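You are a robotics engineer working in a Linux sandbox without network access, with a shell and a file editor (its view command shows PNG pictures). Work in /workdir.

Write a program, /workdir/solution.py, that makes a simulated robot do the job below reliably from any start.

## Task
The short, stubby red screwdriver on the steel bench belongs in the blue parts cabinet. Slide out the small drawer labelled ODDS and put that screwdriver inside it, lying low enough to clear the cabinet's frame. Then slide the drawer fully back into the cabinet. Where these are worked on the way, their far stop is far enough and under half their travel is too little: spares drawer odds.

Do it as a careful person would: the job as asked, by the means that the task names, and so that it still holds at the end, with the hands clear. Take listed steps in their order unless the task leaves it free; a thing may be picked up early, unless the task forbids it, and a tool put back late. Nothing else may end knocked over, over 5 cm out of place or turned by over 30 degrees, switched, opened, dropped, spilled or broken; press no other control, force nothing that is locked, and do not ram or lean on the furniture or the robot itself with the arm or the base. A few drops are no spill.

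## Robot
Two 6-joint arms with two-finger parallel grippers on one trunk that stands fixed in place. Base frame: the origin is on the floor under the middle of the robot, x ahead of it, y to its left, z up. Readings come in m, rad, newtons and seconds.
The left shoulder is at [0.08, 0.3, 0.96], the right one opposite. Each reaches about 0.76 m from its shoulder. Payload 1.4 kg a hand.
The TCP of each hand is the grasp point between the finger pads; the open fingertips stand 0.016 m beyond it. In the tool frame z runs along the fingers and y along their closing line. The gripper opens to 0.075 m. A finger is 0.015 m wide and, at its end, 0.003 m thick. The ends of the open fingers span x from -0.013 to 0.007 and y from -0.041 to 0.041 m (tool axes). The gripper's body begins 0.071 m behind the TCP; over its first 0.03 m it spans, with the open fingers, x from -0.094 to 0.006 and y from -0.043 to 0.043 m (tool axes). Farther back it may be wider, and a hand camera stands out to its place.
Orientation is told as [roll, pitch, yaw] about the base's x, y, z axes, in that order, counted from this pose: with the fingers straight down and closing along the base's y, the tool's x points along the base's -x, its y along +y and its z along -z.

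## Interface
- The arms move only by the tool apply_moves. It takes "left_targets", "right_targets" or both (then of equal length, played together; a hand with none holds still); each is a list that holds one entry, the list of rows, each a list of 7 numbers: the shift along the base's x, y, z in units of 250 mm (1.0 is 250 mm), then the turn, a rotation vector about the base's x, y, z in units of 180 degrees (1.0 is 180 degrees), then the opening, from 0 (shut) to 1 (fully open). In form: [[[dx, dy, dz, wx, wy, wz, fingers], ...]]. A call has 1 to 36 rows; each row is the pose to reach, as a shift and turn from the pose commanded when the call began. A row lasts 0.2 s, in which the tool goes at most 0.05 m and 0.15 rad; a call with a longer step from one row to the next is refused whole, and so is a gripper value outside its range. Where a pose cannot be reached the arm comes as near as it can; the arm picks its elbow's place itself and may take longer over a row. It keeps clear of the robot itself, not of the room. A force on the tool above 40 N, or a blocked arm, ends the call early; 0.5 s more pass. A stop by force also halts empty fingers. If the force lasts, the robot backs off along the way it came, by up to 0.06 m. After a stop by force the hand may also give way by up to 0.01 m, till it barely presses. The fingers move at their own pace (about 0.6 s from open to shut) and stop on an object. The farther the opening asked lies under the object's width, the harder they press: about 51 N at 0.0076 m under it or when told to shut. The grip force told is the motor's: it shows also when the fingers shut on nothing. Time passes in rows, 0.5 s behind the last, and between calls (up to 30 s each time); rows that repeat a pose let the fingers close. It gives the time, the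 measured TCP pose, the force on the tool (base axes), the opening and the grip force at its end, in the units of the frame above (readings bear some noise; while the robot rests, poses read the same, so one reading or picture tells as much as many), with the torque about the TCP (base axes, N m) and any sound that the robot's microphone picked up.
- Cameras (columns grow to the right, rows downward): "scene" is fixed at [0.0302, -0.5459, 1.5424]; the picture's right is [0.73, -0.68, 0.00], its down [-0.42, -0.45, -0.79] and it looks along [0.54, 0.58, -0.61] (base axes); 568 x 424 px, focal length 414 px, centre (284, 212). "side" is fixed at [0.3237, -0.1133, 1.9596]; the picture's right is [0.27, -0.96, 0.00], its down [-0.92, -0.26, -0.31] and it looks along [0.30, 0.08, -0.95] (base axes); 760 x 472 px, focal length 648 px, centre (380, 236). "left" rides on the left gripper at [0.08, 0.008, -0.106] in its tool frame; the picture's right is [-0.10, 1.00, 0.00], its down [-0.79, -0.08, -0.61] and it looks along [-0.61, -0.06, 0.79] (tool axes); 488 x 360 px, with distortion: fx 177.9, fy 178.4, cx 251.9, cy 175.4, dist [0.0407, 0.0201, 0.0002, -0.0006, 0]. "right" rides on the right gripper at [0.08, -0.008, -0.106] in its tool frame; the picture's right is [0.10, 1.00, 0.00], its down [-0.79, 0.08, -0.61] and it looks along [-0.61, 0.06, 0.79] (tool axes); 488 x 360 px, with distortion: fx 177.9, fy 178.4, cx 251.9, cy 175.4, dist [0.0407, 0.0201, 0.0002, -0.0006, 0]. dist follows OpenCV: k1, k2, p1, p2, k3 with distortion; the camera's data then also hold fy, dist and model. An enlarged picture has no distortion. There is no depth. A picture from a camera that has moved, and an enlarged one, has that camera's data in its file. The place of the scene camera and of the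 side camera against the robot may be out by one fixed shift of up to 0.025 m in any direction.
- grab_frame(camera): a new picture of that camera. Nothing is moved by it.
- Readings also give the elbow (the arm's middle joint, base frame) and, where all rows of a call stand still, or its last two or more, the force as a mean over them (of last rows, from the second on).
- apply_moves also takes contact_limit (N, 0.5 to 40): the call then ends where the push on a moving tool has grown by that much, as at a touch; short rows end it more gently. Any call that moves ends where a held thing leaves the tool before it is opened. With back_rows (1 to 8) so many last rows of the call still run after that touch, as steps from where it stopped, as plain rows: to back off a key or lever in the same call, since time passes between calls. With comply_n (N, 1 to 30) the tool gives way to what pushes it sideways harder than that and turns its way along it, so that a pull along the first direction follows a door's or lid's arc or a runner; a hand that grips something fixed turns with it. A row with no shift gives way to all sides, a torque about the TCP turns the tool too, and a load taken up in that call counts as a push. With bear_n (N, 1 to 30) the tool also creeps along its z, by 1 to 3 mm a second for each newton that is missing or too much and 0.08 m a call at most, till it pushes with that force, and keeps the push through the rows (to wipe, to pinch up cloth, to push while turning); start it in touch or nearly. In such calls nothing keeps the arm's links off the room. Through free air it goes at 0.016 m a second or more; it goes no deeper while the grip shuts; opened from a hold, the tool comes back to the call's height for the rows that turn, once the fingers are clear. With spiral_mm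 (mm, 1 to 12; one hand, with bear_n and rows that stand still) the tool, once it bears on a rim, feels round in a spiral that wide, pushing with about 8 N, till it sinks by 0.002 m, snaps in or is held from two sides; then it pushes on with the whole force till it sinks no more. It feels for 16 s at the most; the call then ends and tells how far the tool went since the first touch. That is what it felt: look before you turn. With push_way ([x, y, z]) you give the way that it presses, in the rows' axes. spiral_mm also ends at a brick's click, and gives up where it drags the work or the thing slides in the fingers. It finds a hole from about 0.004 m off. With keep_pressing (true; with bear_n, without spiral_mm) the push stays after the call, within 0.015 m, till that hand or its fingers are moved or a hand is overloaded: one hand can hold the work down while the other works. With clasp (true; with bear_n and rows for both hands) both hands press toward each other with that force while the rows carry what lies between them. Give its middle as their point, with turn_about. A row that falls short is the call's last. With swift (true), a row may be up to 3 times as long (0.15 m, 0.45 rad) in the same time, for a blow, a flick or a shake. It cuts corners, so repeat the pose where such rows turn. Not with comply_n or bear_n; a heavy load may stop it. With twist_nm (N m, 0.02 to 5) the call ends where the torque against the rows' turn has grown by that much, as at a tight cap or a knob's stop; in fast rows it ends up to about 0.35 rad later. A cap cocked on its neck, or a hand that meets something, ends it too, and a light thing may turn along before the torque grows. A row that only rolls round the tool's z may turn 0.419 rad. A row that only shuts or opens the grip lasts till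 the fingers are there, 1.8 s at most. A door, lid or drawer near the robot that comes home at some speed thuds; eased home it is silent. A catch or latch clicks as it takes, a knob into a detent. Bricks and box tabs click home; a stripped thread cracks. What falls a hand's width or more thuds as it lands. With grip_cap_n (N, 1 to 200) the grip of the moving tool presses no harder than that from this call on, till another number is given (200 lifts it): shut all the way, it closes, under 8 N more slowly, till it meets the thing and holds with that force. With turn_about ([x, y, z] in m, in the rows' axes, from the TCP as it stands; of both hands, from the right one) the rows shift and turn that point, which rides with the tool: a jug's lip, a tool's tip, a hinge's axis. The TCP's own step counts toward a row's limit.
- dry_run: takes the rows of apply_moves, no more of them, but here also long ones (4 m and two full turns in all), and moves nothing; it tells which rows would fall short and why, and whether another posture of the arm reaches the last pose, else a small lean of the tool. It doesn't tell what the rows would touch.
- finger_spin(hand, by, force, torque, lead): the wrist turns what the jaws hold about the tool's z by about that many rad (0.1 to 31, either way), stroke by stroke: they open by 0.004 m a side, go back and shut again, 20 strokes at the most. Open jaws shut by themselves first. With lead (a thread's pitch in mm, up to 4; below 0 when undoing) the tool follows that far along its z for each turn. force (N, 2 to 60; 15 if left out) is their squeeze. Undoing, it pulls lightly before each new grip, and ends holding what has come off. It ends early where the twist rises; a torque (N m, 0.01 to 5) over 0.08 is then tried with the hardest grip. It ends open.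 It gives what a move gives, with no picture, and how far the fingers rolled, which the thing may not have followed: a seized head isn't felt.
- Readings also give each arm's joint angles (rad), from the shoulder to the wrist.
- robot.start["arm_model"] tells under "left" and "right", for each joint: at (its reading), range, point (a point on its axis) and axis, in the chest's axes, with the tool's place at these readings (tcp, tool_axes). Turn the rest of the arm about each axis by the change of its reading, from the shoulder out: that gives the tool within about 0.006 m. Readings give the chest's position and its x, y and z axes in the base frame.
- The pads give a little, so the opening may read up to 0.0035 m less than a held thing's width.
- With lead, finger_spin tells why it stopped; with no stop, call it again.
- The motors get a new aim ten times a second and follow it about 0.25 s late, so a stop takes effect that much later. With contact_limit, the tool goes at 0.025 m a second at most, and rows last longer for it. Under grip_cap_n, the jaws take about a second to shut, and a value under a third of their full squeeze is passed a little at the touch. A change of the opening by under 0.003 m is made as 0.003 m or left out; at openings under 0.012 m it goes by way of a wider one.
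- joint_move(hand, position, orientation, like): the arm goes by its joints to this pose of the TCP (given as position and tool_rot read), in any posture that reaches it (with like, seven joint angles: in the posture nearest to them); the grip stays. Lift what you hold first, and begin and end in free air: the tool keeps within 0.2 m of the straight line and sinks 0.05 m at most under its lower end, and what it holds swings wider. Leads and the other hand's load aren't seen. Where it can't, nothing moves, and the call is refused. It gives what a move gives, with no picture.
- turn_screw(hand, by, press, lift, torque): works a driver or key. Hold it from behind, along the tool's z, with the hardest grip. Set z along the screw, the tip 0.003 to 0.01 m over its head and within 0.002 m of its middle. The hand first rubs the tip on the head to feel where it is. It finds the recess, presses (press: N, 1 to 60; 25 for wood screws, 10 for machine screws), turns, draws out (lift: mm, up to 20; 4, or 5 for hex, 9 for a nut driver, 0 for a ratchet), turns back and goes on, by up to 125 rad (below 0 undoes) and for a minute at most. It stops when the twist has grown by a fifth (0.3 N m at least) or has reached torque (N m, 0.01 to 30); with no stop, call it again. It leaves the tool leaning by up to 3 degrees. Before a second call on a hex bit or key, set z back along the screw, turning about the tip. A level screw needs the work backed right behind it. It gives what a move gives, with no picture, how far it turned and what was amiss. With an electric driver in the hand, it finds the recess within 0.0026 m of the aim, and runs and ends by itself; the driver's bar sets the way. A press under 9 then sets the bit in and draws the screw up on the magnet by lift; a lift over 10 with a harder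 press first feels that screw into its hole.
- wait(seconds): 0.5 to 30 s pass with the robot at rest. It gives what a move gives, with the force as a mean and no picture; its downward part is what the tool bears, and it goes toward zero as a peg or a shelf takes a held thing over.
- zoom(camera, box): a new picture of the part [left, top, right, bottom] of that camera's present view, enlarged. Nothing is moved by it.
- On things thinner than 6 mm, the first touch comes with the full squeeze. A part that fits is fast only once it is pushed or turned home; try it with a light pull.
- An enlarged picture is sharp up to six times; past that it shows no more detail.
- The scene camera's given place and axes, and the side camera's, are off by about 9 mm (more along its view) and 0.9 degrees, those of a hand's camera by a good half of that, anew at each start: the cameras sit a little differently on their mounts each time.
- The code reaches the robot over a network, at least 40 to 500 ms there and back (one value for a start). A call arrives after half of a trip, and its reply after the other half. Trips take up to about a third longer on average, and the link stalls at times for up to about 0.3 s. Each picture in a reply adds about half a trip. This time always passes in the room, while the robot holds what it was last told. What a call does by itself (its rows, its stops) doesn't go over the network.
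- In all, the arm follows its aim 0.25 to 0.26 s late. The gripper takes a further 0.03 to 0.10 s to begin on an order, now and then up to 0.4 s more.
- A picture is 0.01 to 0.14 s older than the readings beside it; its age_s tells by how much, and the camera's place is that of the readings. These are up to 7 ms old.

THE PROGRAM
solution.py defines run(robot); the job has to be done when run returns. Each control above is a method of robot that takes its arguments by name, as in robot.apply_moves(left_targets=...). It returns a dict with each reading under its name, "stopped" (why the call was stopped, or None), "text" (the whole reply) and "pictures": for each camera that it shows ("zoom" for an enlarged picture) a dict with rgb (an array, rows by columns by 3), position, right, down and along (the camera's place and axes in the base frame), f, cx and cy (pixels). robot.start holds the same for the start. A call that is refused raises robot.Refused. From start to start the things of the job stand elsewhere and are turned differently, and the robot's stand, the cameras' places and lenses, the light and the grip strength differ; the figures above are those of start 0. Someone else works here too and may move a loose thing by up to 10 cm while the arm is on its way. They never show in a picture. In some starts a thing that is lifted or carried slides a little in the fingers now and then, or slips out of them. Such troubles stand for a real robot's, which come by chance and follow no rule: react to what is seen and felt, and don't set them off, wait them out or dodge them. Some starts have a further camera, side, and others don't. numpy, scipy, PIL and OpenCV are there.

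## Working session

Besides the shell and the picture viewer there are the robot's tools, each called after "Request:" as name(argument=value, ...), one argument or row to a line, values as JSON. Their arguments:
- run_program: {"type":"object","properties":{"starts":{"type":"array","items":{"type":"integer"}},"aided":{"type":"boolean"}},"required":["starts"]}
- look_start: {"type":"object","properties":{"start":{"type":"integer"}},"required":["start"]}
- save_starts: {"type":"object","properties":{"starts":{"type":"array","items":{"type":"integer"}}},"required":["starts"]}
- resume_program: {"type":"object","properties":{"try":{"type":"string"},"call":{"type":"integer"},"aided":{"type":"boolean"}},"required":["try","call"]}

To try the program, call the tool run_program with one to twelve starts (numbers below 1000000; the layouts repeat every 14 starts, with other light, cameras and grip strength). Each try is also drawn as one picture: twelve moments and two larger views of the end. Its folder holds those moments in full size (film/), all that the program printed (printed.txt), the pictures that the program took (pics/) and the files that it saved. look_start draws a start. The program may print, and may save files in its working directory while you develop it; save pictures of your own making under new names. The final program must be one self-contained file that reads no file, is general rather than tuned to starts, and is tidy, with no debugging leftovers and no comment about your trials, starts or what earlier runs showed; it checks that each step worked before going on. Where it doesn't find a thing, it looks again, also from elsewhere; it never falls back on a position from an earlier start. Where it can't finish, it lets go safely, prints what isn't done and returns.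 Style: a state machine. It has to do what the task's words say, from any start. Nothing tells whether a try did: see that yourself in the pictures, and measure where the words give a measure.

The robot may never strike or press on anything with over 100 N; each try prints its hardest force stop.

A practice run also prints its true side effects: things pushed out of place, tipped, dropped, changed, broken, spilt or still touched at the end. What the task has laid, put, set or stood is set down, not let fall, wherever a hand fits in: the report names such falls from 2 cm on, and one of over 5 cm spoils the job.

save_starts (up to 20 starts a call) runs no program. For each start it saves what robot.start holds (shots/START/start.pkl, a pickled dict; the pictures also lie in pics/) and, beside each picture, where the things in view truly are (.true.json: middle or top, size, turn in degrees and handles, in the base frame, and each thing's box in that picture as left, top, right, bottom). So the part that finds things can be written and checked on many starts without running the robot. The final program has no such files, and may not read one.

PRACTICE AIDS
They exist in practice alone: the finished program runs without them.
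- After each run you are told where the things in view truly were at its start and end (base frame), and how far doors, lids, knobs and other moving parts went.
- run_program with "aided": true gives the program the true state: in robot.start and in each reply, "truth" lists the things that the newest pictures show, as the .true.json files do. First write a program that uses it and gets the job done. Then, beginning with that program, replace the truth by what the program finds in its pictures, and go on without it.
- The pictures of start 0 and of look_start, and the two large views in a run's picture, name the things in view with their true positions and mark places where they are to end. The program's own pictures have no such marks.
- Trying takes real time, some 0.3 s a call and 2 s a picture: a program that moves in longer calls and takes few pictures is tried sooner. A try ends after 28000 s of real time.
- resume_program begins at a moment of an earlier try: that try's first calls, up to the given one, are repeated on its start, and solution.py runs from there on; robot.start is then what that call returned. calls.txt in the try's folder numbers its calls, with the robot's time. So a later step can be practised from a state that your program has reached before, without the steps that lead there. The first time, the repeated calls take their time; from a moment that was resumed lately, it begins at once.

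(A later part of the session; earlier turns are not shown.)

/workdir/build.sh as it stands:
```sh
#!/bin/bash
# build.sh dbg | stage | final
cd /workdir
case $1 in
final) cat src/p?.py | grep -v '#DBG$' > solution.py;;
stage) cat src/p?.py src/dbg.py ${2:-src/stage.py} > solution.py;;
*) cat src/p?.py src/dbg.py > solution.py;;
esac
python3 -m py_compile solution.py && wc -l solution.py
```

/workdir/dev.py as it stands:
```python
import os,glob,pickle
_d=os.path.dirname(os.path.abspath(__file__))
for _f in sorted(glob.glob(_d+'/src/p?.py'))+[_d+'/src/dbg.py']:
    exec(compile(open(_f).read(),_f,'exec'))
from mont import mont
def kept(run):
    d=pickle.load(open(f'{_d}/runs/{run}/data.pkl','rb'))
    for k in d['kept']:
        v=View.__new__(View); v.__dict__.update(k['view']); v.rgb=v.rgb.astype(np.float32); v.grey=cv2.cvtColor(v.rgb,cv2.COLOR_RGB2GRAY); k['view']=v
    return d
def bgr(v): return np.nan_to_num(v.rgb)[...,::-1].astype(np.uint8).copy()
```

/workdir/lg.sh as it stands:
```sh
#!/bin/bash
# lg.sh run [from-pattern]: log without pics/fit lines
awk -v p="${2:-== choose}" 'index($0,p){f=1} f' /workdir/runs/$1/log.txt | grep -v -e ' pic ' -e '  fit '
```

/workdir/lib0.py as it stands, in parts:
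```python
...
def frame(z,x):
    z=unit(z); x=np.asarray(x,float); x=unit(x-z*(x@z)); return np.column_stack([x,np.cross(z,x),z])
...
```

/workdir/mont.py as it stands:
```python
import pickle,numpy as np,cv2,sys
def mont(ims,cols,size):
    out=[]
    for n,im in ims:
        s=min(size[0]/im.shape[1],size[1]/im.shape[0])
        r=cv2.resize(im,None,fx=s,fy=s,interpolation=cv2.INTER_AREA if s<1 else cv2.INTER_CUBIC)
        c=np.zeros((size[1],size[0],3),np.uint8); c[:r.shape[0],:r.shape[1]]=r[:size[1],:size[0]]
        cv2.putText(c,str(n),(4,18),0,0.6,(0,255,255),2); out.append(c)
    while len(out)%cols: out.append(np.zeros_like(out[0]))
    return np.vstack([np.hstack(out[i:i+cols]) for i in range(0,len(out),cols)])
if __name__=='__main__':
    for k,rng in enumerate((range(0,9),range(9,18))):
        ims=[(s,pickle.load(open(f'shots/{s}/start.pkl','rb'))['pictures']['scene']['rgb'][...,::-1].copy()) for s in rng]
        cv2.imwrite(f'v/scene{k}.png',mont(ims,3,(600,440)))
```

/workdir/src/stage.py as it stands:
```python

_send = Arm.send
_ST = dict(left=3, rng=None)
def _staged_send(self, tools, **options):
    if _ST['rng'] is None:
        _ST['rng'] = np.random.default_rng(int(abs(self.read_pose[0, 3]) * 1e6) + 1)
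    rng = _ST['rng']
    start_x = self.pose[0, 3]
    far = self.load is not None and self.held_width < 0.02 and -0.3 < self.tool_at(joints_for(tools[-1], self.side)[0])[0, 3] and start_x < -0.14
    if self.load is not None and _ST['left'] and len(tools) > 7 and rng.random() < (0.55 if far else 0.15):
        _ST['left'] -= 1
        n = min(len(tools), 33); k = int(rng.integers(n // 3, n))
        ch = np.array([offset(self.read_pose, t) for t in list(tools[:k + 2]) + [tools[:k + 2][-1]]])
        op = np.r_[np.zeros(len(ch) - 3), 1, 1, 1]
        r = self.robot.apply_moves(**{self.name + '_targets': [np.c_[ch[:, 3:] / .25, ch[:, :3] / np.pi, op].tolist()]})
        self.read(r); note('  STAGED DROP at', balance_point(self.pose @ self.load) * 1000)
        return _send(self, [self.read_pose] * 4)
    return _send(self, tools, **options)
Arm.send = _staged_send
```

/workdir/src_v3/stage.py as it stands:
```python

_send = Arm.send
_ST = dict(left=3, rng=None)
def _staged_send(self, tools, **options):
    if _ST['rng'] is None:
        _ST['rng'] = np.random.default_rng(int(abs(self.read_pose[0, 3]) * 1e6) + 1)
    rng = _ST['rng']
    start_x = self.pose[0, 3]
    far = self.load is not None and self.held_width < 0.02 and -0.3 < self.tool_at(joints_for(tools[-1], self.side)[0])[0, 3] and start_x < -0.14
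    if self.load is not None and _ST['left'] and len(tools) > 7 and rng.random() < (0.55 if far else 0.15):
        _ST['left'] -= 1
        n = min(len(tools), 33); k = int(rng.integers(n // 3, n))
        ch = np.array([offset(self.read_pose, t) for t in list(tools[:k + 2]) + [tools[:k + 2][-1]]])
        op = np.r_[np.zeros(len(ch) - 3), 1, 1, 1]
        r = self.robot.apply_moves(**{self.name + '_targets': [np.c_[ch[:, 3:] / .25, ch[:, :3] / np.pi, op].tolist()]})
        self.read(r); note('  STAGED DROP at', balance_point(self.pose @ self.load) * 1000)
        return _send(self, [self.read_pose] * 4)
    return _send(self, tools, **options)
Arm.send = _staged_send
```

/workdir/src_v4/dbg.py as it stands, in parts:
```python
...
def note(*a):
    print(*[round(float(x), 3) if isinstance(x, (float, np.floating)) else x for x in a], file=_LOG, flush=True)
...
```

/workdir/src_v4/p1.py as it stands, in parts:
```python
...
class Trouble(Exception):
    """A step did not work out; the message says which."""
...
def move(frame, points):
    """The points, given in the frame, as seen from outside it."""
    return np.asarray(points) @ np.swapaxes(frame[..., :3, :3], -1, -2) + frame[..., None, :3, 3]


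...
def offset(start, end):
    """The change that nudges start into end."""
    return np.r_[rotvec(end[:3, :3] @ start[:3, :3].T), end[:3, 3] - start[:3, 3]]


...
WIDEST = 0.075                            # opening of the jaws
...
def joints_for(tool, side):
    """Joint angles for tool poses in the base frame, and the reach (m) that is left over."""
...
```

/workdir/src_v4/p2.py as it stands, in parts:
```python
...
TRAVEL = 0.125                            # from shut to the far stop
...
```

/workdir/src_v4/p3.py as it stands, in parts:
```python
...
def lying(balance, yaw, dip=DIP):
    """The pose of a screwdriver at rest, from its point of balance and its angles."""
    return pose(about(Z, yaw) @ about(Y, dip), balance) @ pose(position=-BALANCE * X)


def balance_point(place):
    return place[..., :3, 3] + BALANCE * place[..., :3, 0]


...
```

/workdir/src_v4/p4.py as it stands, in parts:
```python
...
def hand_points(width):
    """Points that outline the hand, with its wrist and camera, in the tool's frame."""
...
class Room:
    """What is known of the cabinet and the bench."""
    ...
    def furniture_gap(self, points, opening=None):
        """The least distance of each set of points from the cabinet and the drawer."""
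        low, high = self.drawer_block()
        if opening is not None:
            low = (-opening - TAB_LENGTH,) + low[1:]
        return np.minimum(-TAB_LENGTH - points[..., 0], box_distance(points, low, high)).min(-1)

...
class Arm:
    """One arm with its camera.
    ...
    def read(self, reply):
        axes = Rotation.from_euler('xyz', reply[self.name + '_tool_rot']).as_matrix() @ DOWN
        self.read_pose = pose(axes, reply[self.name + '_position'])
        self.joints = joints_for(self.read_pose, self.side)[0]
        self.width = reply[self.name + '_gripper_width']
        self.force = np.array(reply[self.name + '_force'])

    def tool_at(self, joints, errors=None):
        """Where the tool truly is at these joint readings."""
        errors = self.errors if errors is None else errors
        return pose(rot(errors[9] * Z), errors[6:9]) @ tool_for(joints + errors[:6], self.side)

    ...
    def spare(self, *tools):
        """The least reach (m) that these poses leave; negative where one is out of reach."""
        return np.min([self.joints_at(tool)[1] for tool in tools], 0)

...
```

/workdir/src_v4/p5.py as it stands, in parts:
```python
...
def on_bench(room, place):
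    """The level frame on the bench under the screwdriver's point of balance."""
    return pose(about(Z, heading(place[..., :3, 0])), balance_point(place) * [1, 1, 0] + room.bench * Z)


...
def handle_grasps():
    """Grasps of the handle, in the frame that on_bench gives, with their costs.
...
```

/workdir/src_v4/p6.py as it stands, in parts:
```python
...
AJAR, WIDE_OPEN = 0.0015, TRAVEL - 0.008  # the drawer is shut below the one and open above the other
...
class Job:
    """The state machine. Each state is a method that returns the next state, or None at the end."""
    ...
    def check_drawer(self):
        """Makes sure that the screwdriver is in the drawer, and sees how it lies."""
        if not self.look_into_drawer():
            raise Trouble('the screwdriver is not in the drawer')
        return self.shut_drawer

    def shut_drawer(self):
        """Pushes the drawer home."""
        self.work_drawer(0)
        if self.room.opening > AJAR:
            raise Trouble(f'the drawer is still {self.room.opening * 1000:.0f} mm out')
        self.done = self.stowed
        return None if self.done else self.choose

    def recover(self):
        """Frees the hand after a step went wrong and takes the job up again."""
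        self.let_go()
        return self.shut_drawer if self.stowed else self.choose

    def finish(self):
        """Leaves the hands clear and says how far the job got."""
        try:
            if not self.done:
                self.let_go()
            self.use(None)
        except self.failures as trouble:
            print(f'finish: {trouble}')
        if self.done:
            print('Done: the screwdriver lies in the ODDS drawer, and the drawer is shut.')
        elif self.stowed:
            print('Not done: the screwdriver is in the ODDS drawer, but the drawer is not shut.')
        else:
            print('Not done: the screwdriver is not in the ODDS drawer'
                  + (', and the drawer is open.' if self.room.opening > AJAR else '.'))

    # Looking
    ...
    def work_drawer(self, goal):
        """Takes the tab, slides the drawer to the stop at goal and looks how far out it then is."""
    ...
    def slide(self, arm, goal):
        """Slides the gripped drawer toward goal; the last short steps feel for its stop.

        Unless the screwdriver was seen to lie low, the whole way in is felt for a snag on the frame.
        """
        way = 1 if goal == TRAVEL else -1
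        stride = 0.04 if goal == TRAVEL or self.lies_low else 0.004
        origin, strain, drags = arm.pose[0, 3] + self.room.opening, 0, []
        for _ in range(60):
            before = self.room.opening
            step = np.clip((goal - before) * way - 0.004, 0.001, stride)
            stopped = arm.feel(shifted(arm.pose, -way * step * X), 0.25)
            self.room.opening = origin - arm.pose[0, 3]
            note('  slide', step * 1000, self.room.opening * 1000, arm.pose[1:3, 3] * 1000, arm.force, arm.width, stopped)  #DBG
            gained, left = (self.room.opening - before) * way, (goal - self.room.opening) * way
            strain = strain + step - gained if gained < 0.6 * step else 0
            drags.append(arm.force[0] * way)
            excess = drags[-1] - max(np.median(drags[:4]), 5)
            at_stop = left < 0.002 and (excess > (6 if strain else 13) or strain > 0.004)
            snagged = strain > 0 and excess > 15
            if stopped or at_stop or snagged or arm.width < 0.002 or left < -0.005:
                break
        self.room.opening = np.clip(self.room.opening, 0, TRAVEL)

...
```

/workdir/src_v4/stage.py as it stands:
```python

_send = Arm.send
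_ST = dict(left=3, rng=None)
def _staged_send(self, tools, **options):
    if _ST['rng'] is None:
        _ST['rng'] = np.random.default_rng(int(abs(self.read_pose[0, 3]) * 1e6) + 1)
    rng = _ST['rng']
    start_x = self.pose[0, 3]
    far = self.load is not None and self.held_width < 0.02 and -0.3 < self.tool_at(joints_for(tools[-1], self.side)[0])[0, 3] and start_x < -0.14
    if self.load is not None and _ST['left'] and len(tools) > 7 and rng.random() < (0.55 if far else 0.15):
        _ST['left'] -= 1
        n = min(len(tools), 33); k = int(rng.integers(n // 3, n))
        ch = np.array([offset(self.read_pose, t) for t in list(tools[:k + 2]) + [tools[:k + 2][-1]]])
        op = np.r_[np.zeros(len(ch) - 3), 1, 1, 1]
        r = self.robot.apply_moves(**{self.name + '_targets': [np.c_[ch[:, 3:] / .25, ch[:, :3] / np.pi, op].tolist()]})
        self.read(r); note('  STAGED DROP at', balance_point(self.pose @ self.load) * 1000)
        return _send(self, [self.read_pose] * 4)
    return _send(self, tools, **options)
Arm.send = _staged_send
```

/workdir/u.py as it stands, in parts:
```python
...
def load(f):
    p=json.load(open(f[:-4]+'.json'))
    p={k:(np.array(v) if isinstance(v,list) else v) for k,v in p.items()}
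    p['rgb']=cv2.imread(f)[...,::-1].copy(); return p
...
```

```bash
cd /workdir && python3 - <<'E'
def sub(f, old, new):
    s=open(f).read(); assert s.count(old)==1, (f, old, s.count(old))
    open(f,'w').write(s.replace(old,new))
f='src/p6.py'
sub(f,'''        """Makes sure that the screwdriver is in the drawer, and sees how it lies."""
''','''        """Makes sure that the screwdriver is in the drawer, and sees how it lies."""
        if self.room.opening < WIDE_OPEN:
            self.work_drawer(TRAVEL)
''')
sub(f,'''        """Pushes the drawer home."""
''','''        """Pushes the drawer home. That may lay a leaning screwdriver flat, but it takes a new look to know."""
''')
sub(f,'''        self.done = self.stowed
''','''        if self.stowed and not self.lies_low:
            raise Trouble('the screwdriver has not been seen to lie flat')
        self.done = self.stowed
''')
sub(f,'''        return self.shut_drawer if self.stowed else self.choose
''','''        if not self.stowed:
            return self.choose
        return self.shut_drawer if self.lies_low else self.check_drawer
''')
sub(f,'''        if self.done:
            print('Done: the screwdriver lies in the ODDS drawer, and the drawer is shut.')
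        elif self.stowed:
            print('Not done: the screwdriver is in the ODDS drawer, but the drawer is not shut.')
        else:
            print('Not done: the screwdriver is not in the ODDS drawer'
                  + (', and the drawer is open.' if self.room.opening > AJAR else '.'))
''','''        undone = [text for text, done in (('the screwdriver is not in the ODDS drawer', self.stowed),
                                          ('the screwdriver may not lie flat', self.lies_low or not self.stowed),
                                          ('the drawer is not shut', self.room.opening <= AJAR)) if not done]
        if undone:
            print(f'Not done: {" and ".join(undone)}.')
        else:
            print('Done: the screwdriver lies flat in the ODDS drawer, and the drawer is shut.')
''')
sub(f,'''        Unless the screwdriver was seen to lie low, the whole way in is felt for a snag on the frame.
''','''        Where the screwdriver may stick up, the whole way is felt for a snag on the frame.
''')
sub(f,"        stride = 0.04 if goal == TRAVEL or self.lies_low else 0.004\n","        stride = 0.04 if self.lies_low or (goal == TRAVEL and not self.stowed) else 0.004\n")
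sub(f,"        for _ in range(60):\n","        for _ in range(80):\n")
sub(f,"- 0.004, 0.001, stride)","- 0.004, 0.0005, stride)")
E
cat > src/stage4.py <<'E'

# staged drop over the open drawer
_send = Arm.send
_ST = dict(left=1)
def _staged_send(self, tools, **options):
    if self.load is not None and self.held_width < 0.02 and _ST['left']:
        rng = np.random.default_rng(int(abs(self.read_pose[0, 3]) * 1e6) + 1)
        xs = np.array([balance_point(self.tool_at(joints_for(t, self.side)[0]) @ self.load)[0] for t in tools])
        over = np.flatnonzero(xs > rng.uniform(-0.135, -0.105))
        if len(over):
            _ST['left'] -= 1
            part = list(tools[:over[0] + 3])
            ch = np.array([offset(self.read_pose, t) for t in part + [part[-1]]])
            op = np.r_[np.zeros(max(len(ch) - 3, 0)), 1, 1, 1][-len(ch):]
            self.read(self.robot.apply_moves(**{self.name + '_targets': [np.c_[ch[:, 3:] / .25, ch[:, :3] / np.pi, op].tolist()]}))
            note('  STAGED DROP at', balance_point(self.pose @ self.load) * 1000)
            return _send(self, [self.read_pose] * 4)
    return _send(self, tools, **options)
Arm.send = _staged_send
E
./build.sh stage src/stage4.py
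```

```text
1579 solution.py
```

Request:
run_program(
  starts=[160,161,162,164,165,174,175,176],
  aided=true,
)

```text
start 160: the program ran to its end; ended at 226 s after 137 calls; force stops 0; side effects: none; picture: runs/017_start160/film.png
truly, at the start (base frame, m): spares drawer odds middle [0.873, -0.083, 0.984], slid to 0.0 (shut 0.0, open 0.125); stubby screwdriver middle [0.542, 0.077, 0.896], turned -1.0 degrees; cross screwdriver middle [0.55, -0.32, 0.895], turned 20.0 degrees; parts drawer middle [0.538, -0.34, 0.758], slid to 0.0 (shut 0.0, open 0.384); tool drawer middle [0.538, 0.2, 0.758], slid to 0.0 (shut 0.0, open 0.384); rinse nozzle middle [0.55, -0.12, 0.89], turned 132.0 degrees
truly, at the end (base frame, m): spares drawer odds middle [0.873, -0.083, 0.984], slid to 0.0001 (shut 0.0, open 0.125); stubby screwdriver middle [0.905, -0.07, 0.983], turned 41.0 degrees; cross screwdriver middle [0.55, -0.32, 0.895], turned 20.0 degrees; rinse nozzle middle [0.55, -0.12, 0.89], turned 132.0 degrees; parts drawer middle [0.538, -0.34, 0.758], slid to 0.0 (shut 0.0, open 0.384); tool drawer middle [0.538, 0.2, 0.758], slid to 0.0 (shut 0.0, open 0.384)
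truly, parts that move: spares drawer odds slides from 0 (shut) to 125 (open) mm: 0 at the start, 0 to 125 on the way, 0.1 at the end; parts drawer slides from 0 (shut) to 384 (open) mm: 0 at the start, 0 to 0 on the way, 0 at the end; tool drawer slides from 0 (shut) to 384 (open) mm: 0 at the start, 0 to 0 on the way, 0 at the end; spares drawer springs slides from 0 (shut) to 125 (open) mm: 0 at the start, 0 to 0 on the way, 0 at the end; spares drawer ties slides from 0 (shut) to 125 (open) mm: 0 at the start, 0 to 0 on the way, 0 at the end; spares drawer knobs slides from 0 (shut) to 125 (open) mm: 0 at the start, 0 to 0 on the way, 0 at the end; spares drawer washers slides from 0 (shut) to 125 (open) mm: 0 at the start, 0 to 0 on the way, 0 at the end; spares drawer seals slides from 0 (shut) to 125 (open) mm: 0 at the start, 0 to 0 on the way, 0 at the end
put_in: the screwdriver slipped out of the jaws
Done: the screwdriver lies flat in the ODDS drawer, and the drawer is shut.

start 161: the program ran to its end; ended at 184 s after 118 calls; force stops 0; side effects: none; picture: runs/017_start161/film.png
truly, at the start (base frame, m): spares drawer odds middle [0.823, 0.018, 0.984], slid to 0.0 (shut 0.0, open 0.125); stubby screwdriver middle [0.522, 0.203, 0.896], turned 13.0 degrees; cross screwdriver middle [0.45, -0.286, 0.895], turned 20.0 degrees; tool drawer middle [0.488, 0.3, 0.758], slid to 0.0 (shut 0.0, open 0.384); parts drawer middle [0.488, -0.24, 0.758], slid to 0.0 (shut 0.0, open 0.384); rinse nozzle middle [0.5, -0.02, 0.89], turned 132.0 degrees; squeegee middle [0.71, -0.396, 0.892], turned -70.0 degrees
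truly, at the end (base frame, m): spares drawer odds middle [0.823, 0.018, 0.984], slid to 0.0001 (shut 0.0, open 0.125); stubby screwdriver middle [0.852, -0.011, 0.976], turned -3.0 degrees; cross screwdriver middle [0.45, -0.286, 0.895], turned 20.0 degrees; tool drawer middle [0.488, 0.3, 0.758], slid to 0.0 (shut 0.0, open 0.384); parts drawer middle [0.488, -0.24, 0.758], slid to 0.0 (shut 0.0, open 0.384); rinse nozzle middle [0.5, -0.02, 0.89], turned 132.0 degrees
truly, parts that move: spares drawer odds slides from 0 (shut) to 125 (open) mm: 0 at the start, 0 to 125 on the way, 0.1 at the end; tool drawer slides from 0 (shut) to 384 (open) mm: 0 at the start, 0 to 0 on the way, 0 at the end; parts drawer slides from 0 (shut) to 384 (open) mm: 0 at the start, 0 to 0 on the way, 0 at the end; spares drawer lamps slides from 0 (shut) to 125 (open) mm: 0 at the start, 0 to 0 on the way, 0 at the end; spares drawer tape slides from 0 (shut) to 125 (open) mm: 0 at the start, 0 to 0 on the way, 0 at the end; spares drawer springs slides from 0 (shut) to 125 (open) mm: 0 at the start, 0 to 0 on the way, 0 at the end; spares drawer o-rings slides from 0 (shut) to 125 (open) mm: 0 at the start, 0 to 0 on the way, 0 at the end; spares drawer ties slides from 0 (shut) to 125 (open) mm: 0 at the start, 0 to 0 on the way, 0 at the end
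put_in: the screwdriver slipped out of the jaws
Done: the screwdriver lies flat in the ODDS drawer, and the drawer is shut.

start 162: the program ran to its end; ended at 180 s after 113 calls; force stops 0; side effects: none; picture: runs/017_start162/film.png
truly, at the start (base frame, m): spares drawer odds middle [0.873, -0.133, 0.984], slid to 0.0 (shut 0.0, open 0.125); stubby screwdriver middle [0.468, 0.069, 0.896], turned 79.0 degrees; cross screwdriver middle [0.5, -0.246, 0.895], turned 20.0 degrees; rinse nozzle middle [0.55, -0.17, 0.89], turned 132.0 degrees; parts drawer middle [0.538, -0.39, 0.758], slid to 0.0 (shut 0.0, open 0.384); tool drawer middle [0.538, 0.15, 0.758], slid to 0.0 (shut 0.0, open 0.384)
truly, at the end (base frame, m): spares drawer odds middle [0.873, -0.133, 0.984], slid to 0.0001 (shut 0.0, open 0.125); stubby screwdriver middle [0.886, -0.15, 0.98], turned 159.0 degrees; cross screwdriver middle [0.5, -0.246, 0.895], turned 20.0 degrees; rinse nozzle middle [0.55, -0.17, 0.89], turned 132.0 degrees; parts drawer middle [0.538, -0.39, 0.758], slid to 0.0 (shut 0.0, open 0.384); tool drawer middle [0.538, 0.15, 0.758], slid to 0.0 (shut 0.0, open 0.384)
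truly, parts that move: spares drawer odds slides from 0 (shut) to 125 (open) mm: 0 at the start, 0 to 125 on the way, 0.1 at the end; parts drawer slides from 0 (shut) to 384 (open) mm: 0 at the start, 0 to 0 on the way, 0 at the end; tool drawer slides from 0 (shut) to 384 (open) mm: 0 at the start, 0 to 0 on the way, 0 at the end; spares drawer washers slides from 0 (shut) to 125 (open) mm: 0 at the start, 0 to 0 on the way, 0 at the end; spares drawer springs slides from 0 (shut) to 125 (open) mm: 0 at the start, 0 to 0 on the way, 0 at the end; spares drawer pins slides from 0 (shut) to 125 (open) mm: 0 at the start, 0 to 0 on the way, 0 at the end; spares drawer feet slides from 0 (shut) to 125 (open) mm: 0 at the start, 0 to 0 on the way, 0 at the end; spares drawer ties slides from 0 (shut) to 125 (open) mm: 0 at the start, 0 to 0 on the way, 0 at the end
put_in: the screwdriver slipped out of the jaws
Done: the screwdriver lies flat in the ODDS drawer, and the drawer is shut.

start 164: the program ran to its end; ended at 370 s after 255 calls; force stops 0; side effects: none; picture: runs/017_start164/film.png
truly, at the start (base frame, m): spares drawer odds middle [0.873, -0.133, 0.984], slid to 0.0 (shut 0.0, open 0.125); stubby screwdriver middle [0.496, -0.079, 0.896], turned 24.0 degrees; cross screwdriver middle [0.5, -0.407, 0.895], turned 20.0 degrees; rinse nozzle middle [0.55, -0.17, 0.89], turned 132.0 degrees; parts drawer middle [0.538, -0.39, 0.758], slid to 0.0 (shut 0.0, open 0.384); tool drawer middle [0.538, 0.15, 0.758], slid to 0.0 (shut 0.0, open 0.384)
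truly, at the end (base frame, m): spares drawer odds middle [0.872, -0.133, 0.984], slid to 0.0003 (shut 0.0, open 0.125); stubby screwdriver middle [0.75, 0.134, 0.893], turned 80.0 degrees; cross screwdriver middle [0.5, -0.407, 0.895], turned 20.0 degrees; rinse nozzle middle [0.55, -0.17, 0.89], turned 132.0 degrees; parts drawer middle [0.538, -0.39, 0.758], slid to 0.0 (shut 0.0, open 0.384); tool drawer middle [0.538, 0.15, 0.758], slid to 0.0 (shut 0.0, open 0.384)
truly, parts that move: spares drawer odds slides from 0 (shut) to 125 (open) mm: 0 at the start, 0 to 125 on the way, 0.3 at the end; parts drawer slides from 0 (shut) to 384 (open) mm: 0 at the start, 0 to 0 on the way, 0 at the end; tool drawer slides from 0 (shut) to 384 (open) mm: 0 at the start, 0 to 0 on the way, 0 at the end; spares drawer washers slides from 0 (shut) to 125 (open) mm: 0 at the start, 0 to 0 on the way, 0 at the end; spares drawer pins slides from 0 (shut) to 125 (open) mm: 0 at the start, 0 to 0 on the way, 0 at the end; spares drawer springs slides from 0 (shut) to 125 (open) mm: 0 at the start, 0 to 0 on the way, 0 at the end; spares drawer ties slides from 0 (shut) to 125 (open) mm: 0 at the start, 0 to 0 on the way, 0 at the end; spares drawer feet slides from 0 (shut) to 125 (open) mm: 0 at the start, 0 to 0 on the way, 0 at the end
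take_shaft: the screwdriver slipped out of the jaws
take_shaft: the screwdriver slipped out of the jaws
put_in: the screwdriver slipped out of the jaws
put_in: the screwdriver slipped out of the jaws
turn_screwdriver: the screwdriver lies out of reach
turn_screwdriver: the screwdriver lies out of reach
turn_screwdriver: the screwdriver lies out of reach
turn_screwdriver: the screwdriver lies out of reach
turn_screwdriver: the screwdriver lies out of reach
Not done: the screwdriver is not in the ODDS drawer.

start 165: the program ran to its end; ended at 213 s after 158 calls; force stops 0; side effects: none; picture: runs/017_start165/film.png
truly, at the start (base frame, m): spares drawer odds middle [0.873, -0.133, 0.984], slid to 0.0 (shut 0.0, open 0.125); stubby screwdriver middle [0.569, -0.022, 0.896], turned 19.0 degrees; cross screwdriver middle [0.5, -0.32, 0.895], turned 20.0 degrees; rinse nozzle middle [0.55, -0.17, 0.89], turned 132.0 degrees; parts drawer middle [0.538, -0.39, 0.758], slid to 0.0 (shut 0.0, open 0.384); tool drawer middle [0.538, 0.15, 0.758], slid to 0.0 (shut 0.0, open 0.384)
truly, at the end (base frame, m): spares drawer odds middle [0.873, -0.133, 0.984], slid to 0.0001 (shut 0.0, open 0.125); stubby screwdriver middle [0.873, -0.161, 0.983], turned -2.0 degrees; cross screwdriver middle [0.5, -0.32, 0.895], turned 20.0 degrees; rinse nozzle middle [0.55, -0.17, 0.89], turned 132.0 degrees; parts drawer middle [0.538, -0.39, 0.758], slid to 0.0 (shut 0.0, open 0.384); tool drawer middle [0.538, 0.15, 0.758], slid to 0.0 (shut 0.0, open 0.384)
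truly, parts that move: spares drawer odds slides from 0 (shut) to 125 (open) mm: 0 at the start, 0 to 125 on the way, 0.1 at the end; parts drawer slides from 0 (shut) to 384 (open) mm: 0 at the start, 0 to 0 on the way, 0 at the end; tool drawer slides from 0 (shut) to 384 (open) mm: 0 at the start, 0 to 0 on the way, 0 at the end; spares drawer washers slides from 0 (shut) to 125 (open) mm: 0 at the start, 0 to 0 on the way, 0 at the end; spares drawer springs slides from 0 (shut) to 125 (open) mm: 0 at the start, 0 to 0 on the way, 0 at the end; spares drawer pins slides from 0 (shut) to 125 (open) mm: 0 at the start, 0 to 0 on the way, 0 at the end; spares drawer feet slides from 0 (shut) to 125 (open) mm: 0 at the start, 0 to 0 on the way, 0 at the end; spares drawer seals slides from 0 (shut) to 125 (open) mm: 0 at the start, 0 to 0 on the way, 0 at the end
take_shaft: the screwdriver slipped out of the jaws
put_in: the screwdriver slipped out of the jaws
Done: the screwdriver lies flat in the ODDS drawer, and the drawer is shut.

start 174: the program ran to its end; ended at 210 s after 149 calls; force stops 0; side effects: none; picture: runs/017_start174/film.png
truly, at the start (base frame, m): spares drawer odds middle [0.873, -0.083, 0.984], slid to 0.0 (shut 0.0, open 0.125); stubby screwdriver middle [0.542, 0.077, 0.896], turned -1.0 degrees; cross screwdriver middle [0.55, -0.32, 0.895], turned 20.0 degrees; parts drawer middle [0.538, -0.34, 0.758], slid to 0.0 (shut 0.0, open 0.384); tool drawer middle [0.538, 0.2, 0.758], slid to 0.0 (shut 0.0, open 0.384); rinse nozzle middle [0.55, -0.12, 0.89], turned 132.0 degrees
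truly, at the end (base frame, m): spares drawer odds middle [0.872, -0.083, 0.984], slid to 0.0008 (shut 0.0, open 0.125); stubby screwdriver middle [0.904, -0.082, 0.983], turned -16.0 degrees; cross screwdriver middle [0.55, -0.32, 0.895], turned 20.0 degrees; rinse nozzle middle [0.55, -0.12, 0.89], turned 132.0 degrees; parts drawer middle [0.538, -0.34, 0.758], slid to 0.0 (shut 0.0, open 0.384); tool drawer middle [0.538, 0.2, 0.758], slid to 0.0 (shut 0.0, open 0.384)
truly, parts that move: spares drawer odds slides from 0 (shut) to 125 (open) mm: 0 at the start, 0 to 125 on the way, 0.8 at the end; parts drawer slides from 0 (shut) to 384 (open) mm: 0 at the start, 0 to 0 on the way, 0 at the end; tool drawer slides from 0 (shut) to 384 (open) mm: 0 at the start, 0 to 0 on the way, 0 at the end; spares drawer springs slides from 0 (shut) to 125 (open) mm: 0 at the start, 0 to 0 on the way, 0 at the end; spares drawer ties slides from 0 (shut) to 125 (open) mm: 0 at the start, 0 to 0 on the way, 0 at the end; spares drawer knobs slides from 0 (shut) to 125 (open) mm: 0 at the start, 0 to 0 on the way, 0 at the end; spares drawer washers slides from 0 (shut) to 125 (open) mm: 0 at the start, 0 to 0 on the way, 0 at the end; spares drawer pins slides from 0 (shut) to 125 (open) mm: 0 at the start, 0 to 0 on the way, 0 at the end
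take_shaft: the screwdriver slipped out of the jaws
put_in: the screwdriver slipped out of the jaws
Done: the screwdriver lies flat in the ODDS drawer, and the drawer is shut.

start 175: the program ran to its end; ended at 191 s after 114 calls; force stops 0; side effects: none; picture: runs/017_start175/film.png
truly, at the start (base frame, m): spares drawer odds middle [0.823, 0.018, 0.984], slid to 0.0 (shut 0.0, open 0.125); stubby screwdriver middle [0.522, 0.203, 0.896], turned 13.0 degrees; cross screwdriver middle [0.45, -0.286, 0.895], turned 20.0 degrees; tool drawer middle [0.488, 0.3, 0.758], slid to 0.0 (shut 0.0, open 0.384); parts drawer middle [0.488, -0.24, 0.758], slid to 0.0 (shut 0.0, open 0.384); rinse nozzle middle [0.5, -0.02, 0.89], turned 132.0 degrees; squeegee middle [0.71, -0.396, 0.892], turned -70.0 degrees
truly, at the end (base frame, m): spares drawer odds middle [0.822, 0.018, 0.984], slid to 0.0003 (shut 0.0, open 0.125); stubby screwdriver middle [0.825, 0.033, 0.983], turned 133.0 degrees; cross screwdriver middle [0.45, -0.286, 0.895], turned 20.0 degrees; tool drawer middle [0.488, 0.3, 0.758], slid to 0.0 (shut 0.0, open 0.384); parts drawer middle [0.488, -0.24, 0.758], slid to 0.0 (shut 0.0, open 0.384); rinse nozzle middle [0.5, -0.02, 0.89], turned 132.0 degrees
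truly, parts that move: spares drawer odds slides from 0 (shut) to 125 (open) mm: 0 at the start, 0 to 125 on the way, 0.3 at the end; tool drawer slides from 0 (shut) to 384 (open) mm: 0 at the start, 0 to 0 on the way, 0 at the end; parts drawer slides from 0 (shut) to 384 (open) mm: 0 at the start, 0 to 0 on the way, 0 at the end; spares drawer lamps slides from 0 (shut) to 125 (open) mm: 0 at the start, 0 to 0 on the way, 0 at the end; spares drawer tape slides from 0 (shut) to 125 (open) mm: 0 at the start, 0 to 0 on the way, 0 at the end; spares drawer springs slides from 0 (shut) to 125 (open) mm: 0 at the start, 0 to 0 on the way, 0 at the end; spares drawer o-rings slides from 0 (shut) to 125 (open) mm: 0 at the start, 0 to 0 on the way, 0 at the end; spares drawer ties slides from 0 (shut) to 125 (open) mm: 0 at the start, 0 to 0 on the way, 0 at the end
put_in: the screwdriver slipped out of the jaws
Done: the screwdriver lies flat in the ODDS drawer, and the drawer is shut.

start 176: the program ran to its end; ended at 287 s after 173 calls; force stops 0; side effects: none; picture: runs/017_start176/film.png
truly, at the start (base frame, m): spares drawer odds middle [0.873, -0.133, 0.984], slid to 0.0 (shut 0.0, open 0.125); stubby screwdriver middle [0.468, 0.069, 0.896], turned 79.0 degrees; cross screwdriver middle [0.5, -0.246, 0.895], turned 20.0 degrees; rinse nozzle middle [0.55, -0.17, 0.89], turned 132.0 degrees; parts drawer middle [0.538, -0.39, 0.758], slid to 0.0 (shut 0.0, open 0.384); tool drawer middle [0.538, 0.15, 0.758], slid to 0.0 (shut 0.0, open 0.384)
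truly, at the end (base frame, m): spares drawer odds middle [0.872, -0.133, 0.984], slid to 0.0006 (shut 0.0, open 0.125); stubby screwdriver middle [0.846, -0.162, 0.991], turned -174.0 degrees; cross screwdriver middle [0.5, -0.246, 0.895], turned 20.0 degrees; rinse nozzle middle [0.55, -0.17, 0.89], turned 132.0 degrees; parts drawer middle [0.538, -0.39, 0.758], slid to 0.0 (shut 0.0, open 0.384)
truly, parts that move: spares drawer odds slides from 0 (shut) to 125 (open) mm: 0 at the start, 0 to 125 on the way, 0.6 at the end; parts drawer slides from 0 (shut) to 384 (open) mm: 0 at the start, 0 to 0 on the way, 0 at the end; tool drawer slides from 0 (shut) to 384 (open) mm: 0 at the start, 0 to 0 on the way, 0 at the end; spares drawer washers slides from 0 (shut) to 125 (open) mm: 0 at the start, 0 to 0 on the way, 0 at the end; spares drawer springs slides from 0 (shut) to 125 (open) mm: 0 at the start, 0 to 0 on the way, 0 at the end; spares drawer pins slides from 0 (shut) to 125 (open) mm: 0 at the start, 0 to 0 on the way, 0 at the end; spares drawer feet slides from 0 (shut) to 125 (open) mm: 0 at the start, 0 to 0 on the way, 0 at the end; spares drawer seals slides from 0 (shut) to 125 (open) mm: 0 at the start, 0 to 0 on the way, 0 at the end
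put_in: the screwdriver slipped out of the jaws
turn_screwdriver: the screwdriver slipped out of the jaws
put_in: the screwdriver slipped out of the jaws
Done: the screwdriver lies flat in the ODDS drawer, and the drawer is shut.
```

```bash
cd /workdir; python3 sm.py 017 | cut -c1-215; for r in 164 174; do echo == $r; ./lg.sh 017_start$r "== take_shaft" | grep -B7 '^!! the screwdriver slipped' | grep -v -e route -e learn | cut -c1-110 | head -34; done
```

```text
017_start160 STOGPr?X mnt [0.77 0.72] sight [0.68 0.71 0.71] load [0.57] drop [0.014] gap [0.006] in [0.53] op [124.9  -0.2] rt 0.0 Fmax 21 inn 6 grip [0.035, 0.005]
       STAGED DROP at [-100.     1.1   87.5]
       !! the screwdriver slipped out of the jaws
       in drawer 0.533 [-30.4   2.1 -21.5] 41.028 0.531 [-30.3   2.3 -21.5] 41.171
017_start161 SOGPr?X mnt [0.73 0.25 0.71] sight [0.69 0.7  0.72] load [0.67] drop [0.012] gap [0.007] in [0.58] op [124.9  -0. ] rt 0.0 Fmax 22 inn 7 grip [0.005]
       STAGED DROP at [-91.9  -4.2  81.9]
       !! the screwdriver slipped out of the jaws
       in drawer 0.583 [-36.4 -28.  -21.5] -2.142 0.578 [-36.5 -28.1 -21.5] -2.399
017_start162 SOGPr?X mnt [0.75 0.81] sight [0.6  0.61 0.61] load [0.65] drop [0.01] gap [0.005] in [0.45] op [ 1.243e+02 -1.000e-01] rt 0.0 Fmax 20 inn 7 grip [0.005]
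       STAGED DROP at [-99.5  -0.7  98.3]
       !! the screwdriver slipped out of the jaws
       in drawer 0.449 [-19.2 -22.1 -21.5] 168.571 0.45 [-19.2 -22.6 -21.5] 168.135
017_start164 SOGr?Gr?GPr?GPr?TXTr?Tr?Tr?Tr?T mnt [0.72 0.73] sight [0.34 0.37 0.42] load [0.69 0.59] drop [0.017] gap [0.008] in [] op [124.8  -0.2] rt 0.0 Fmax 19 inn 6 grip [0.005, 0.005, 0.005, 0.005]
       !! the screwdriver slipped out of the jaws
       spot 0.718 [-306.2   48.7 -107.5] 24.736
       !! the screwdriver slipped out of the jaws
       spot 0.746 [-310.4   52.  -107.5] 22.685
       !! the screwdriver slipped out of the jaws
       spot 0.698 [-253.3   77.8 -107.5] 26.266
       STAGED DROP at [-98.    1.  102.5]
       !! the screwdriver slipped out of the jaws
       spot 0.422 [ -46.   252.8 -107.5] 75.422 ; in drawer ; spot 0.372 [ -45.2  252.7 -107.5] 75.896 ; spot 0.47 [ -45.1  251.8 -107.5] 76.278
       !! the screwdriver lies out of reach
       spot 0.484 [ -46.6  251.9 -107.5] 75.224
       !! the screwdriver lies out of reach
       spot 0.341 [ -45.9  252.6 -107.5] 75.503 ; spot 0.474 [ -45.5  251.9 -107.5] 74.842
       !! the screwdriver lies out of reach
       spot 0.449 [ -48.   252.  -107.5] 76.701 ; spot 0.467 [ -45.   252.  -107.5] 76.7
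       !! the screwdriver lies out of reach
       spot 0.466 [ -44.7  252.2 -107.5] 77.068
       !! the screwdriver lies out of reach
017_start165 SOGr?TGPr?X mnt [0.76 0.8 ] sight [0.6  0.63 0.66] load [0.58] drop [0.011] gap [0.006] in [0.46] op [ 1.249e+02 -1.000e-01] rt 0.0 Fmax 30 inn 5 grip [0.005, 0.035, 0.005]
       !! the screwdriver slipped out of the jaws
       spot 0.727 [-254.2  125.2 -107.5] 4.368
       STAGED DROP at [-94.6   0.5  84.4]
       !! the screwdriver slipped out of the jaws
       in drawer 0.458 [-66.8 -26.9 -21.5] 0.066 0.464 [-66.7 -26.7 -21.5] -0.531
017_start174 STOGr?GPr?X mnt [0.71 0.81] sight [0.71 0.72 0.72] load [0.67] drop [0.018] gap [0.009] in [0.48] op [124.5   0.7] rt 0.0 Fmax 24 inn 6 grip [0.037, 0.005, 0.005]
       !! the screwdriver slipped out of the jaws
       spot 0.793 [-293.6   53.2 -107.5] 14.284
       STAGED DROP at [-95.3  -3.9  89.9]
       !! the screwdriver slipped out of the jaws
       in drawer 0.478 [-32.9   5.9 -21.5] -12.055 0.485 [-32.7   6.  -21.5] -12.334
017_start175 SOGGPr?X mnt [0.78 0.84] sight [0.11 0.71 0.71] load [0.63] drop [0.011] gap [0.007] in [0.42] op [125.4   0.5] rt 0.0 Fmax 17 inn 6 grip [0.005]
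       STAGED DROP at [-95.7   0.1  88.5]
       !! the screwdriver slipped out of the jaws
       in drawer 0.416 [-37.3   2.3 -21.5] 140.658 0.428 [-36.9   2.  -21.5] 138.754
017_start176 SOGPr?Tr?TGPr?X mnt [0.78 0.76] sight [0.6  0.62 0.64] load [0.68 0.65] drop [0.013] gap [0.007] in [0.42] op [124.3   0.5] rt 0.0 Fmax 18 inn 7 grip [0.005, 0.038, 0.035, 0.005]
       !! the screwdriver slipped out of the jaws
       spot 0.7 [-168.7  173.8 -107.5] 65.98
       !! the screwdriver slipped out of the jaws
       spot 0.67 [-247.9  262.5 -107.5] 12.142
       STAGED DROP at [-97.    0.5  85.9]
       !! the screwdriver slipped out of the jaws
       in drawer 0.419 [-55.9 -31.  -21.5] -160.537 0.422 [-55.7 -31.2 -21.5] -161.07
== 164
      . r 94.7 [0.9 0.9 3.7] [-3.2 -1.4  0.8] 44.0 
  lower 0.006 [-1.9 -0.3  8.9] [-3.2 -1.4  0.8]
      . r 95.8 [ 0.4  0.2 -0.1] [-5.6 -1.5 -0.6] 44.0 
  lower 0 [ 0.4  0.2 -0.1] [-5.6 -1.5 -0.6]
      . r 97.4 [ 0.8 -0.3  0.1] [-3.5 -2.7  0.8] 5.1 
  gripped 0.005
      . r 99.8 [ 1.9  0.8 -6.8] [2.4 1.3 0.6] 0.0 stopped in row 7 (right hand): the held thing left the tool;
!! the screwdriver slipped out of the jaws
--
      . r 120.5 [2.  1.  2.1] [-3.6 -2.   0.8] 44.0 
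  lower 0 [2.  1.  2.1] [-3.6 -2.   0.8]
      . r 121.5 [1.2 0.7 0.2] [ 0.4 -0.4  1.9] 44.0 
  lower 0 [1.2 0.7 0.2] [ 0.4 -0.4  1.9]
      . r 123.0 [-0.4  0.  -0.7] [-4.  -1.4  0.4] 5.1 
  gripped 0.005
      . r 125.2 [ -3.5  -0.4 -13.7] [-0.7 -0.9 -0.1] 0.0 stopped in row 6 (right hand): the held thing left th
!! the screwdriver slipped out of the jaws
--
  gripped 0.005
      . r 145.4 [ 0.6 -0.1 -6.6] [-3.4 -2.5 -2. ] 5.1 
== put_in
  load 0.691 [-0.9 -0.1  1.9] [ 3.8 -0.7 -2.8]
  placing 0.012 0.007 0.013 [14.  0.  0.] 15.0 80.0 [-58.5   7.5  23.1]
      . r 148.5 [ -85.3   76.  -115.6] [ 0.4  0.4 -0.5] 0.0 stopped in row 7 (right hand): the held thing left
!! the screwdriver slipped out of the jaws
--
== put_in
  load 0.588 [ 0.7 -0.3  0.4] [-5.2 -0.4  5.5]
  placing 0.017 0.008 0.027 [10.  0.  6.] 20.0 87.5 [-56.6  11.9  31.2]
      . r 177.6 [  3.1   2.2 -17.4] [ 4.4  2.  -0.8] 5.1 
  STAGED DROP at [-98.    1.  102.5]
      . r 181.6 [-0.1  0.   0.4] [-1.  -0.2  1. ] 0.0 
!! the screwdriver slipped out of the jaws
== 174
      . r 121.8 [ 0.9 -0.5  2.2] [-5.3 -2.6 -0.3] 43.5 
  lower 0 [ 0.9 -0.5  2.2] [-5.3 -2.6 -0.3]
      . r 122.7 [ 1.7  0.  -0. ] [0.  1.2 0.8] 43.5 
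  lower 0 [ 1.7  0.  -0. ] [0.  1.2 0.8]
      . r 124.1 [-0.1  0.1 -0.3] [-6.  -4.2  0.4] 5.2 
  gripped 0.005
      . r 126.5 [  0.7   0.3 -18.1] [-1.2 -0.3 -0.3] 0.0 stopped in row 7 (right hand): the held thing left th
!! the screwdriver slipped out of the jaws
--
== put_in
  load 0.667 [-1.5  0.   1.1] [ 3.3  0.1 -3. ]
  placing 0.018 0.009 0.016 [10.  0.  6.] 30.0 87.5 [-63.8  11.7  32.6]
      . r 159.1 [ 0.1  0.3 12.9] [-1.3  0.6 -0.6] 5.2 
  STAGED DROP at [-95.3  -3.9  89.9]
      . r 163.0 [ 0.6  0.7 -1.4] [-4.1 -1.3 -1.9] 0.0 
!! the screwdriver slipped out of the jaws
```

```bash
cd /workdir && cat > t24.py <<'E'
from dev import *
import dev; dev.note=lambda *a:None
class Fake:
    start=pickle.load(open('shots/0/start.pkl','rb')); Refused=KeyError
d=pickle.load(open('runs/017_start164/data.pkl','rb'))
room=Room(); room.__dict__.update(d['room']); arms=[Arm(Fake,n,room) for n in('left','right')]
for a,e in zip(arms,d['errors']): a.errors=e
pl=lying(np.array([-.0455,.252,-.1075]),76); fr=on_bench(room,pl); g,c=handle_grasps()
for a in arms:
    T=fr@g; sp=a.spare(T); gap=room.furniture_gap(move(T,hand_points(WIDEST)))
    print(a.name,'dist',np.round(norm((fr[:3,3]-a.shoulder)[:2]),3),[(round(sp[i]*1000),round(gap[i]*1000)) for i in np.argsort(-sp)[:6]])
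E
python3 t24.py
```

```text
left dist 0.718 [(-44, -11), (-48, -30), (-48, -9), (-49, -20), (-50, -10), (-58, -3)]
right dist 0.811 [(-104, -16), (-106, -12), (-109, -15), (-110, -24), (-110, -26), (-113, -19)]
```

```bash
cd /workdir && cat > src/stage2.py <<'E'

_look = Job.look_into_drawer
_N = [0]
def _doubtful(self):
    r = _look(self)
    _N[0] += 1
    if _N[0] == 1 or self.placer.name == 'right': self.lies_low = False
    return r
Job.look_into_drawer = _doubtful
E
./build.sh stage src/stage2.py
```

```text
1569 solution.py
```

Request:
run_program(
  starts=[189,192],
  aided=true,
)

```text
start 189: the program ran to its end; ended at 291 s after 242 calls; force stops 0; side effects: none; picture: runs/018_start189/film.png
truly, at the start (base frame, m): spares drawer odds middle [0.823, 0.018, 0.984], slid to 0.0 (shut 0.0, open 0.125); stubby screwdriver middle [0.522, 0.203, 0.896], turned 13.0 degrees; cross screwdriver middle [0.45, -0.286, 0.895], turned 20.0 degrees; tool drawer middle [0.488, 0.3, 0.758], slid to 0.0 (shut 0.0, open 0.384); parts drawer middle [0.488, -0.24, 0.758], slid to 0.0 (shut 0.0, open 0.384); rinse nozzle middle [0.5, -0.02, 0.89], turned 132.0 degrees; squeegee middle [0.71, -0.396, 0.892], turned -70.0 degrees
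truly, at the end (base frame, m): spares drawer odds middle [0.823, 0.018, 0.984], slid to 0.0001 (shut 0.0, open 0.125); stubby screwdriver middle [0.862, 0.024, 0.976], turned -40.0 degrees; cross screwdriver middle [0.45, -0.286, 0.895], turned 20.0 degrees; tool drawer middle [0.488, 0.3, 0.758], slid to 0.0 (shut 0.0, open 0.384); parts drawer middle [0.488, -0.24, 0.758], slid to 0.0 (shut 0.0, open 0.384); rinse nozzle middle [0.5, -0.02, 0.89], turned 132.0 degrees
truly, parts that move: spares drawer odds slides from 0 (shut) to 125 (open) mm: 0 at the start, 0 to 125 on the way, 0.1 at the end; tool drawer slides from 0 (shut) to 384 (open) mm: 0 at the start, 0 to 0 on the way, 0 at the end; parts drawer slides from 0 (shut) to 384 (open) mm: 0 at the start, 0 to 0 on the way, 0 at the end; spares drawer lamps slides from 0 (shut) to 125 (open) mm: 0 at the start, 0 to 0 on the way, 0 at the end; spares drawer tape slides from 0 (shut) to 125 (open) mm: 0 at the start, 0 to 0 on the way, 0 at the end; spares drawer springs slides from 0 (shut) to 125 (open) mm: 0 at the start, 0 to 0 on the way, 0 at the end; spares drawer o-rings slides from 0 (shut) to 125 (open) mm: 0 at the start, 0 to 0 on the way, 0 at the end; spares drawer ties slides from 0 (shut) to 125 (open) mm: 0 at the start, 0 to 0 on the way, 0 at the end
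shut_drawer: the screwdriver has not been seen to lie flat
Done: the screwdriver lies flat in the ODDS drawer, and the drawer is shut.

start 192: the program ran to its end; ended at 768 s after 630 calls; force stops 0; side effects: none; picture: runs/018_start192/film.png
truly, at the start (base frame, m): spares drawer odds middle [0.873, -0.133, 0.984], slid to 0.0 (shut 0.0, open 0.125); stubby screwdriver middle [0.496, -0.079, 0.896], turned 24.0 degrees; cross screwdriver middle [0.5, -0.407, 0.895], turned 20.0 degrees; rinse nozzle middle [0.55, -0.17, 0.89], turned 132.0 degrees; parts drawer middle [0.538, -0.39, 0.758], slid to 0.0 (shut 0.0, open 0.384); tool drawer middle [0.538, 0.15, 0.758], slid to 0.0 (shut 0.0, open 0.384)
truly, at the end (base frame, m): spares drawer odds middle [0.873, -0.133, 0.984], slid to 0.0001 (shut 0.0, open 0.125); stubby screwdriver middle [0.887, -0.113, 0.983], turned 22.0 degrees; cross screwdriver middle [0.5, -0.407, 0.895], turned 20.0 degrees; rinse nozzle middle [0.55, -0.17, 0.89], turned 132.0 degrees; parts drawer middle [0.538, -0.39, 0.758], slid to 0.0 (shut 0.0, open 0.384); tool drawer middle [0.538, 0.15, 0.758], slid to 0.0 (shut 0.0, open 0.384)
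truly, parts that move: spares drawer odds slides from 0 (shut) to 125 (open) mm: 0 at the start, 0 to 125 on the way, 0.1 at the end; parts drawer slides from 0 (shut) to 384 (open) mm: 0 at the start, 0 to 0 on the way, 0 at the end; tool drawer slides from 0 (shut) to 384 (open) mm: 0 at the start, 0 to 0 on the way, 0 at the end; spares drawer washers slides from 0 (shut) to 125 (open) mm: 0 at the start, 0 to 0 on the way, 0 at the end; spares drawer pins slides from 0 (shut) to 125 (open) mm: 0 at the start, 0 to 0 on the way, 0 at the end; spares drawer springs slides from 0 (shut) to 125 (open) mm: 0 at the start, 0 to 0 on the way, 0 at the end; spares drawer ties slides from 0 (shut) to 125 (open) mm: 0 at the start, 0 to 0 on the way, 0 at the end; spares drawer feet slides from 0 (shut) to 125 (open) mm: 0 at the start, 0 to 0 on the way, 0 at the end
shut_drawer: the screwdriver has not been seen to lie flat
shut_drawer: the screwdriver has not been seen to lie flat
shut_drawer: the screwdriver has not been seen to lie flat
shut_drawer: the screwdriver has not been seen to lie flat
shut_drawer: the screwdriver has not been seen to lie flat
Not done: the screwdriver may not lie flat.
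```

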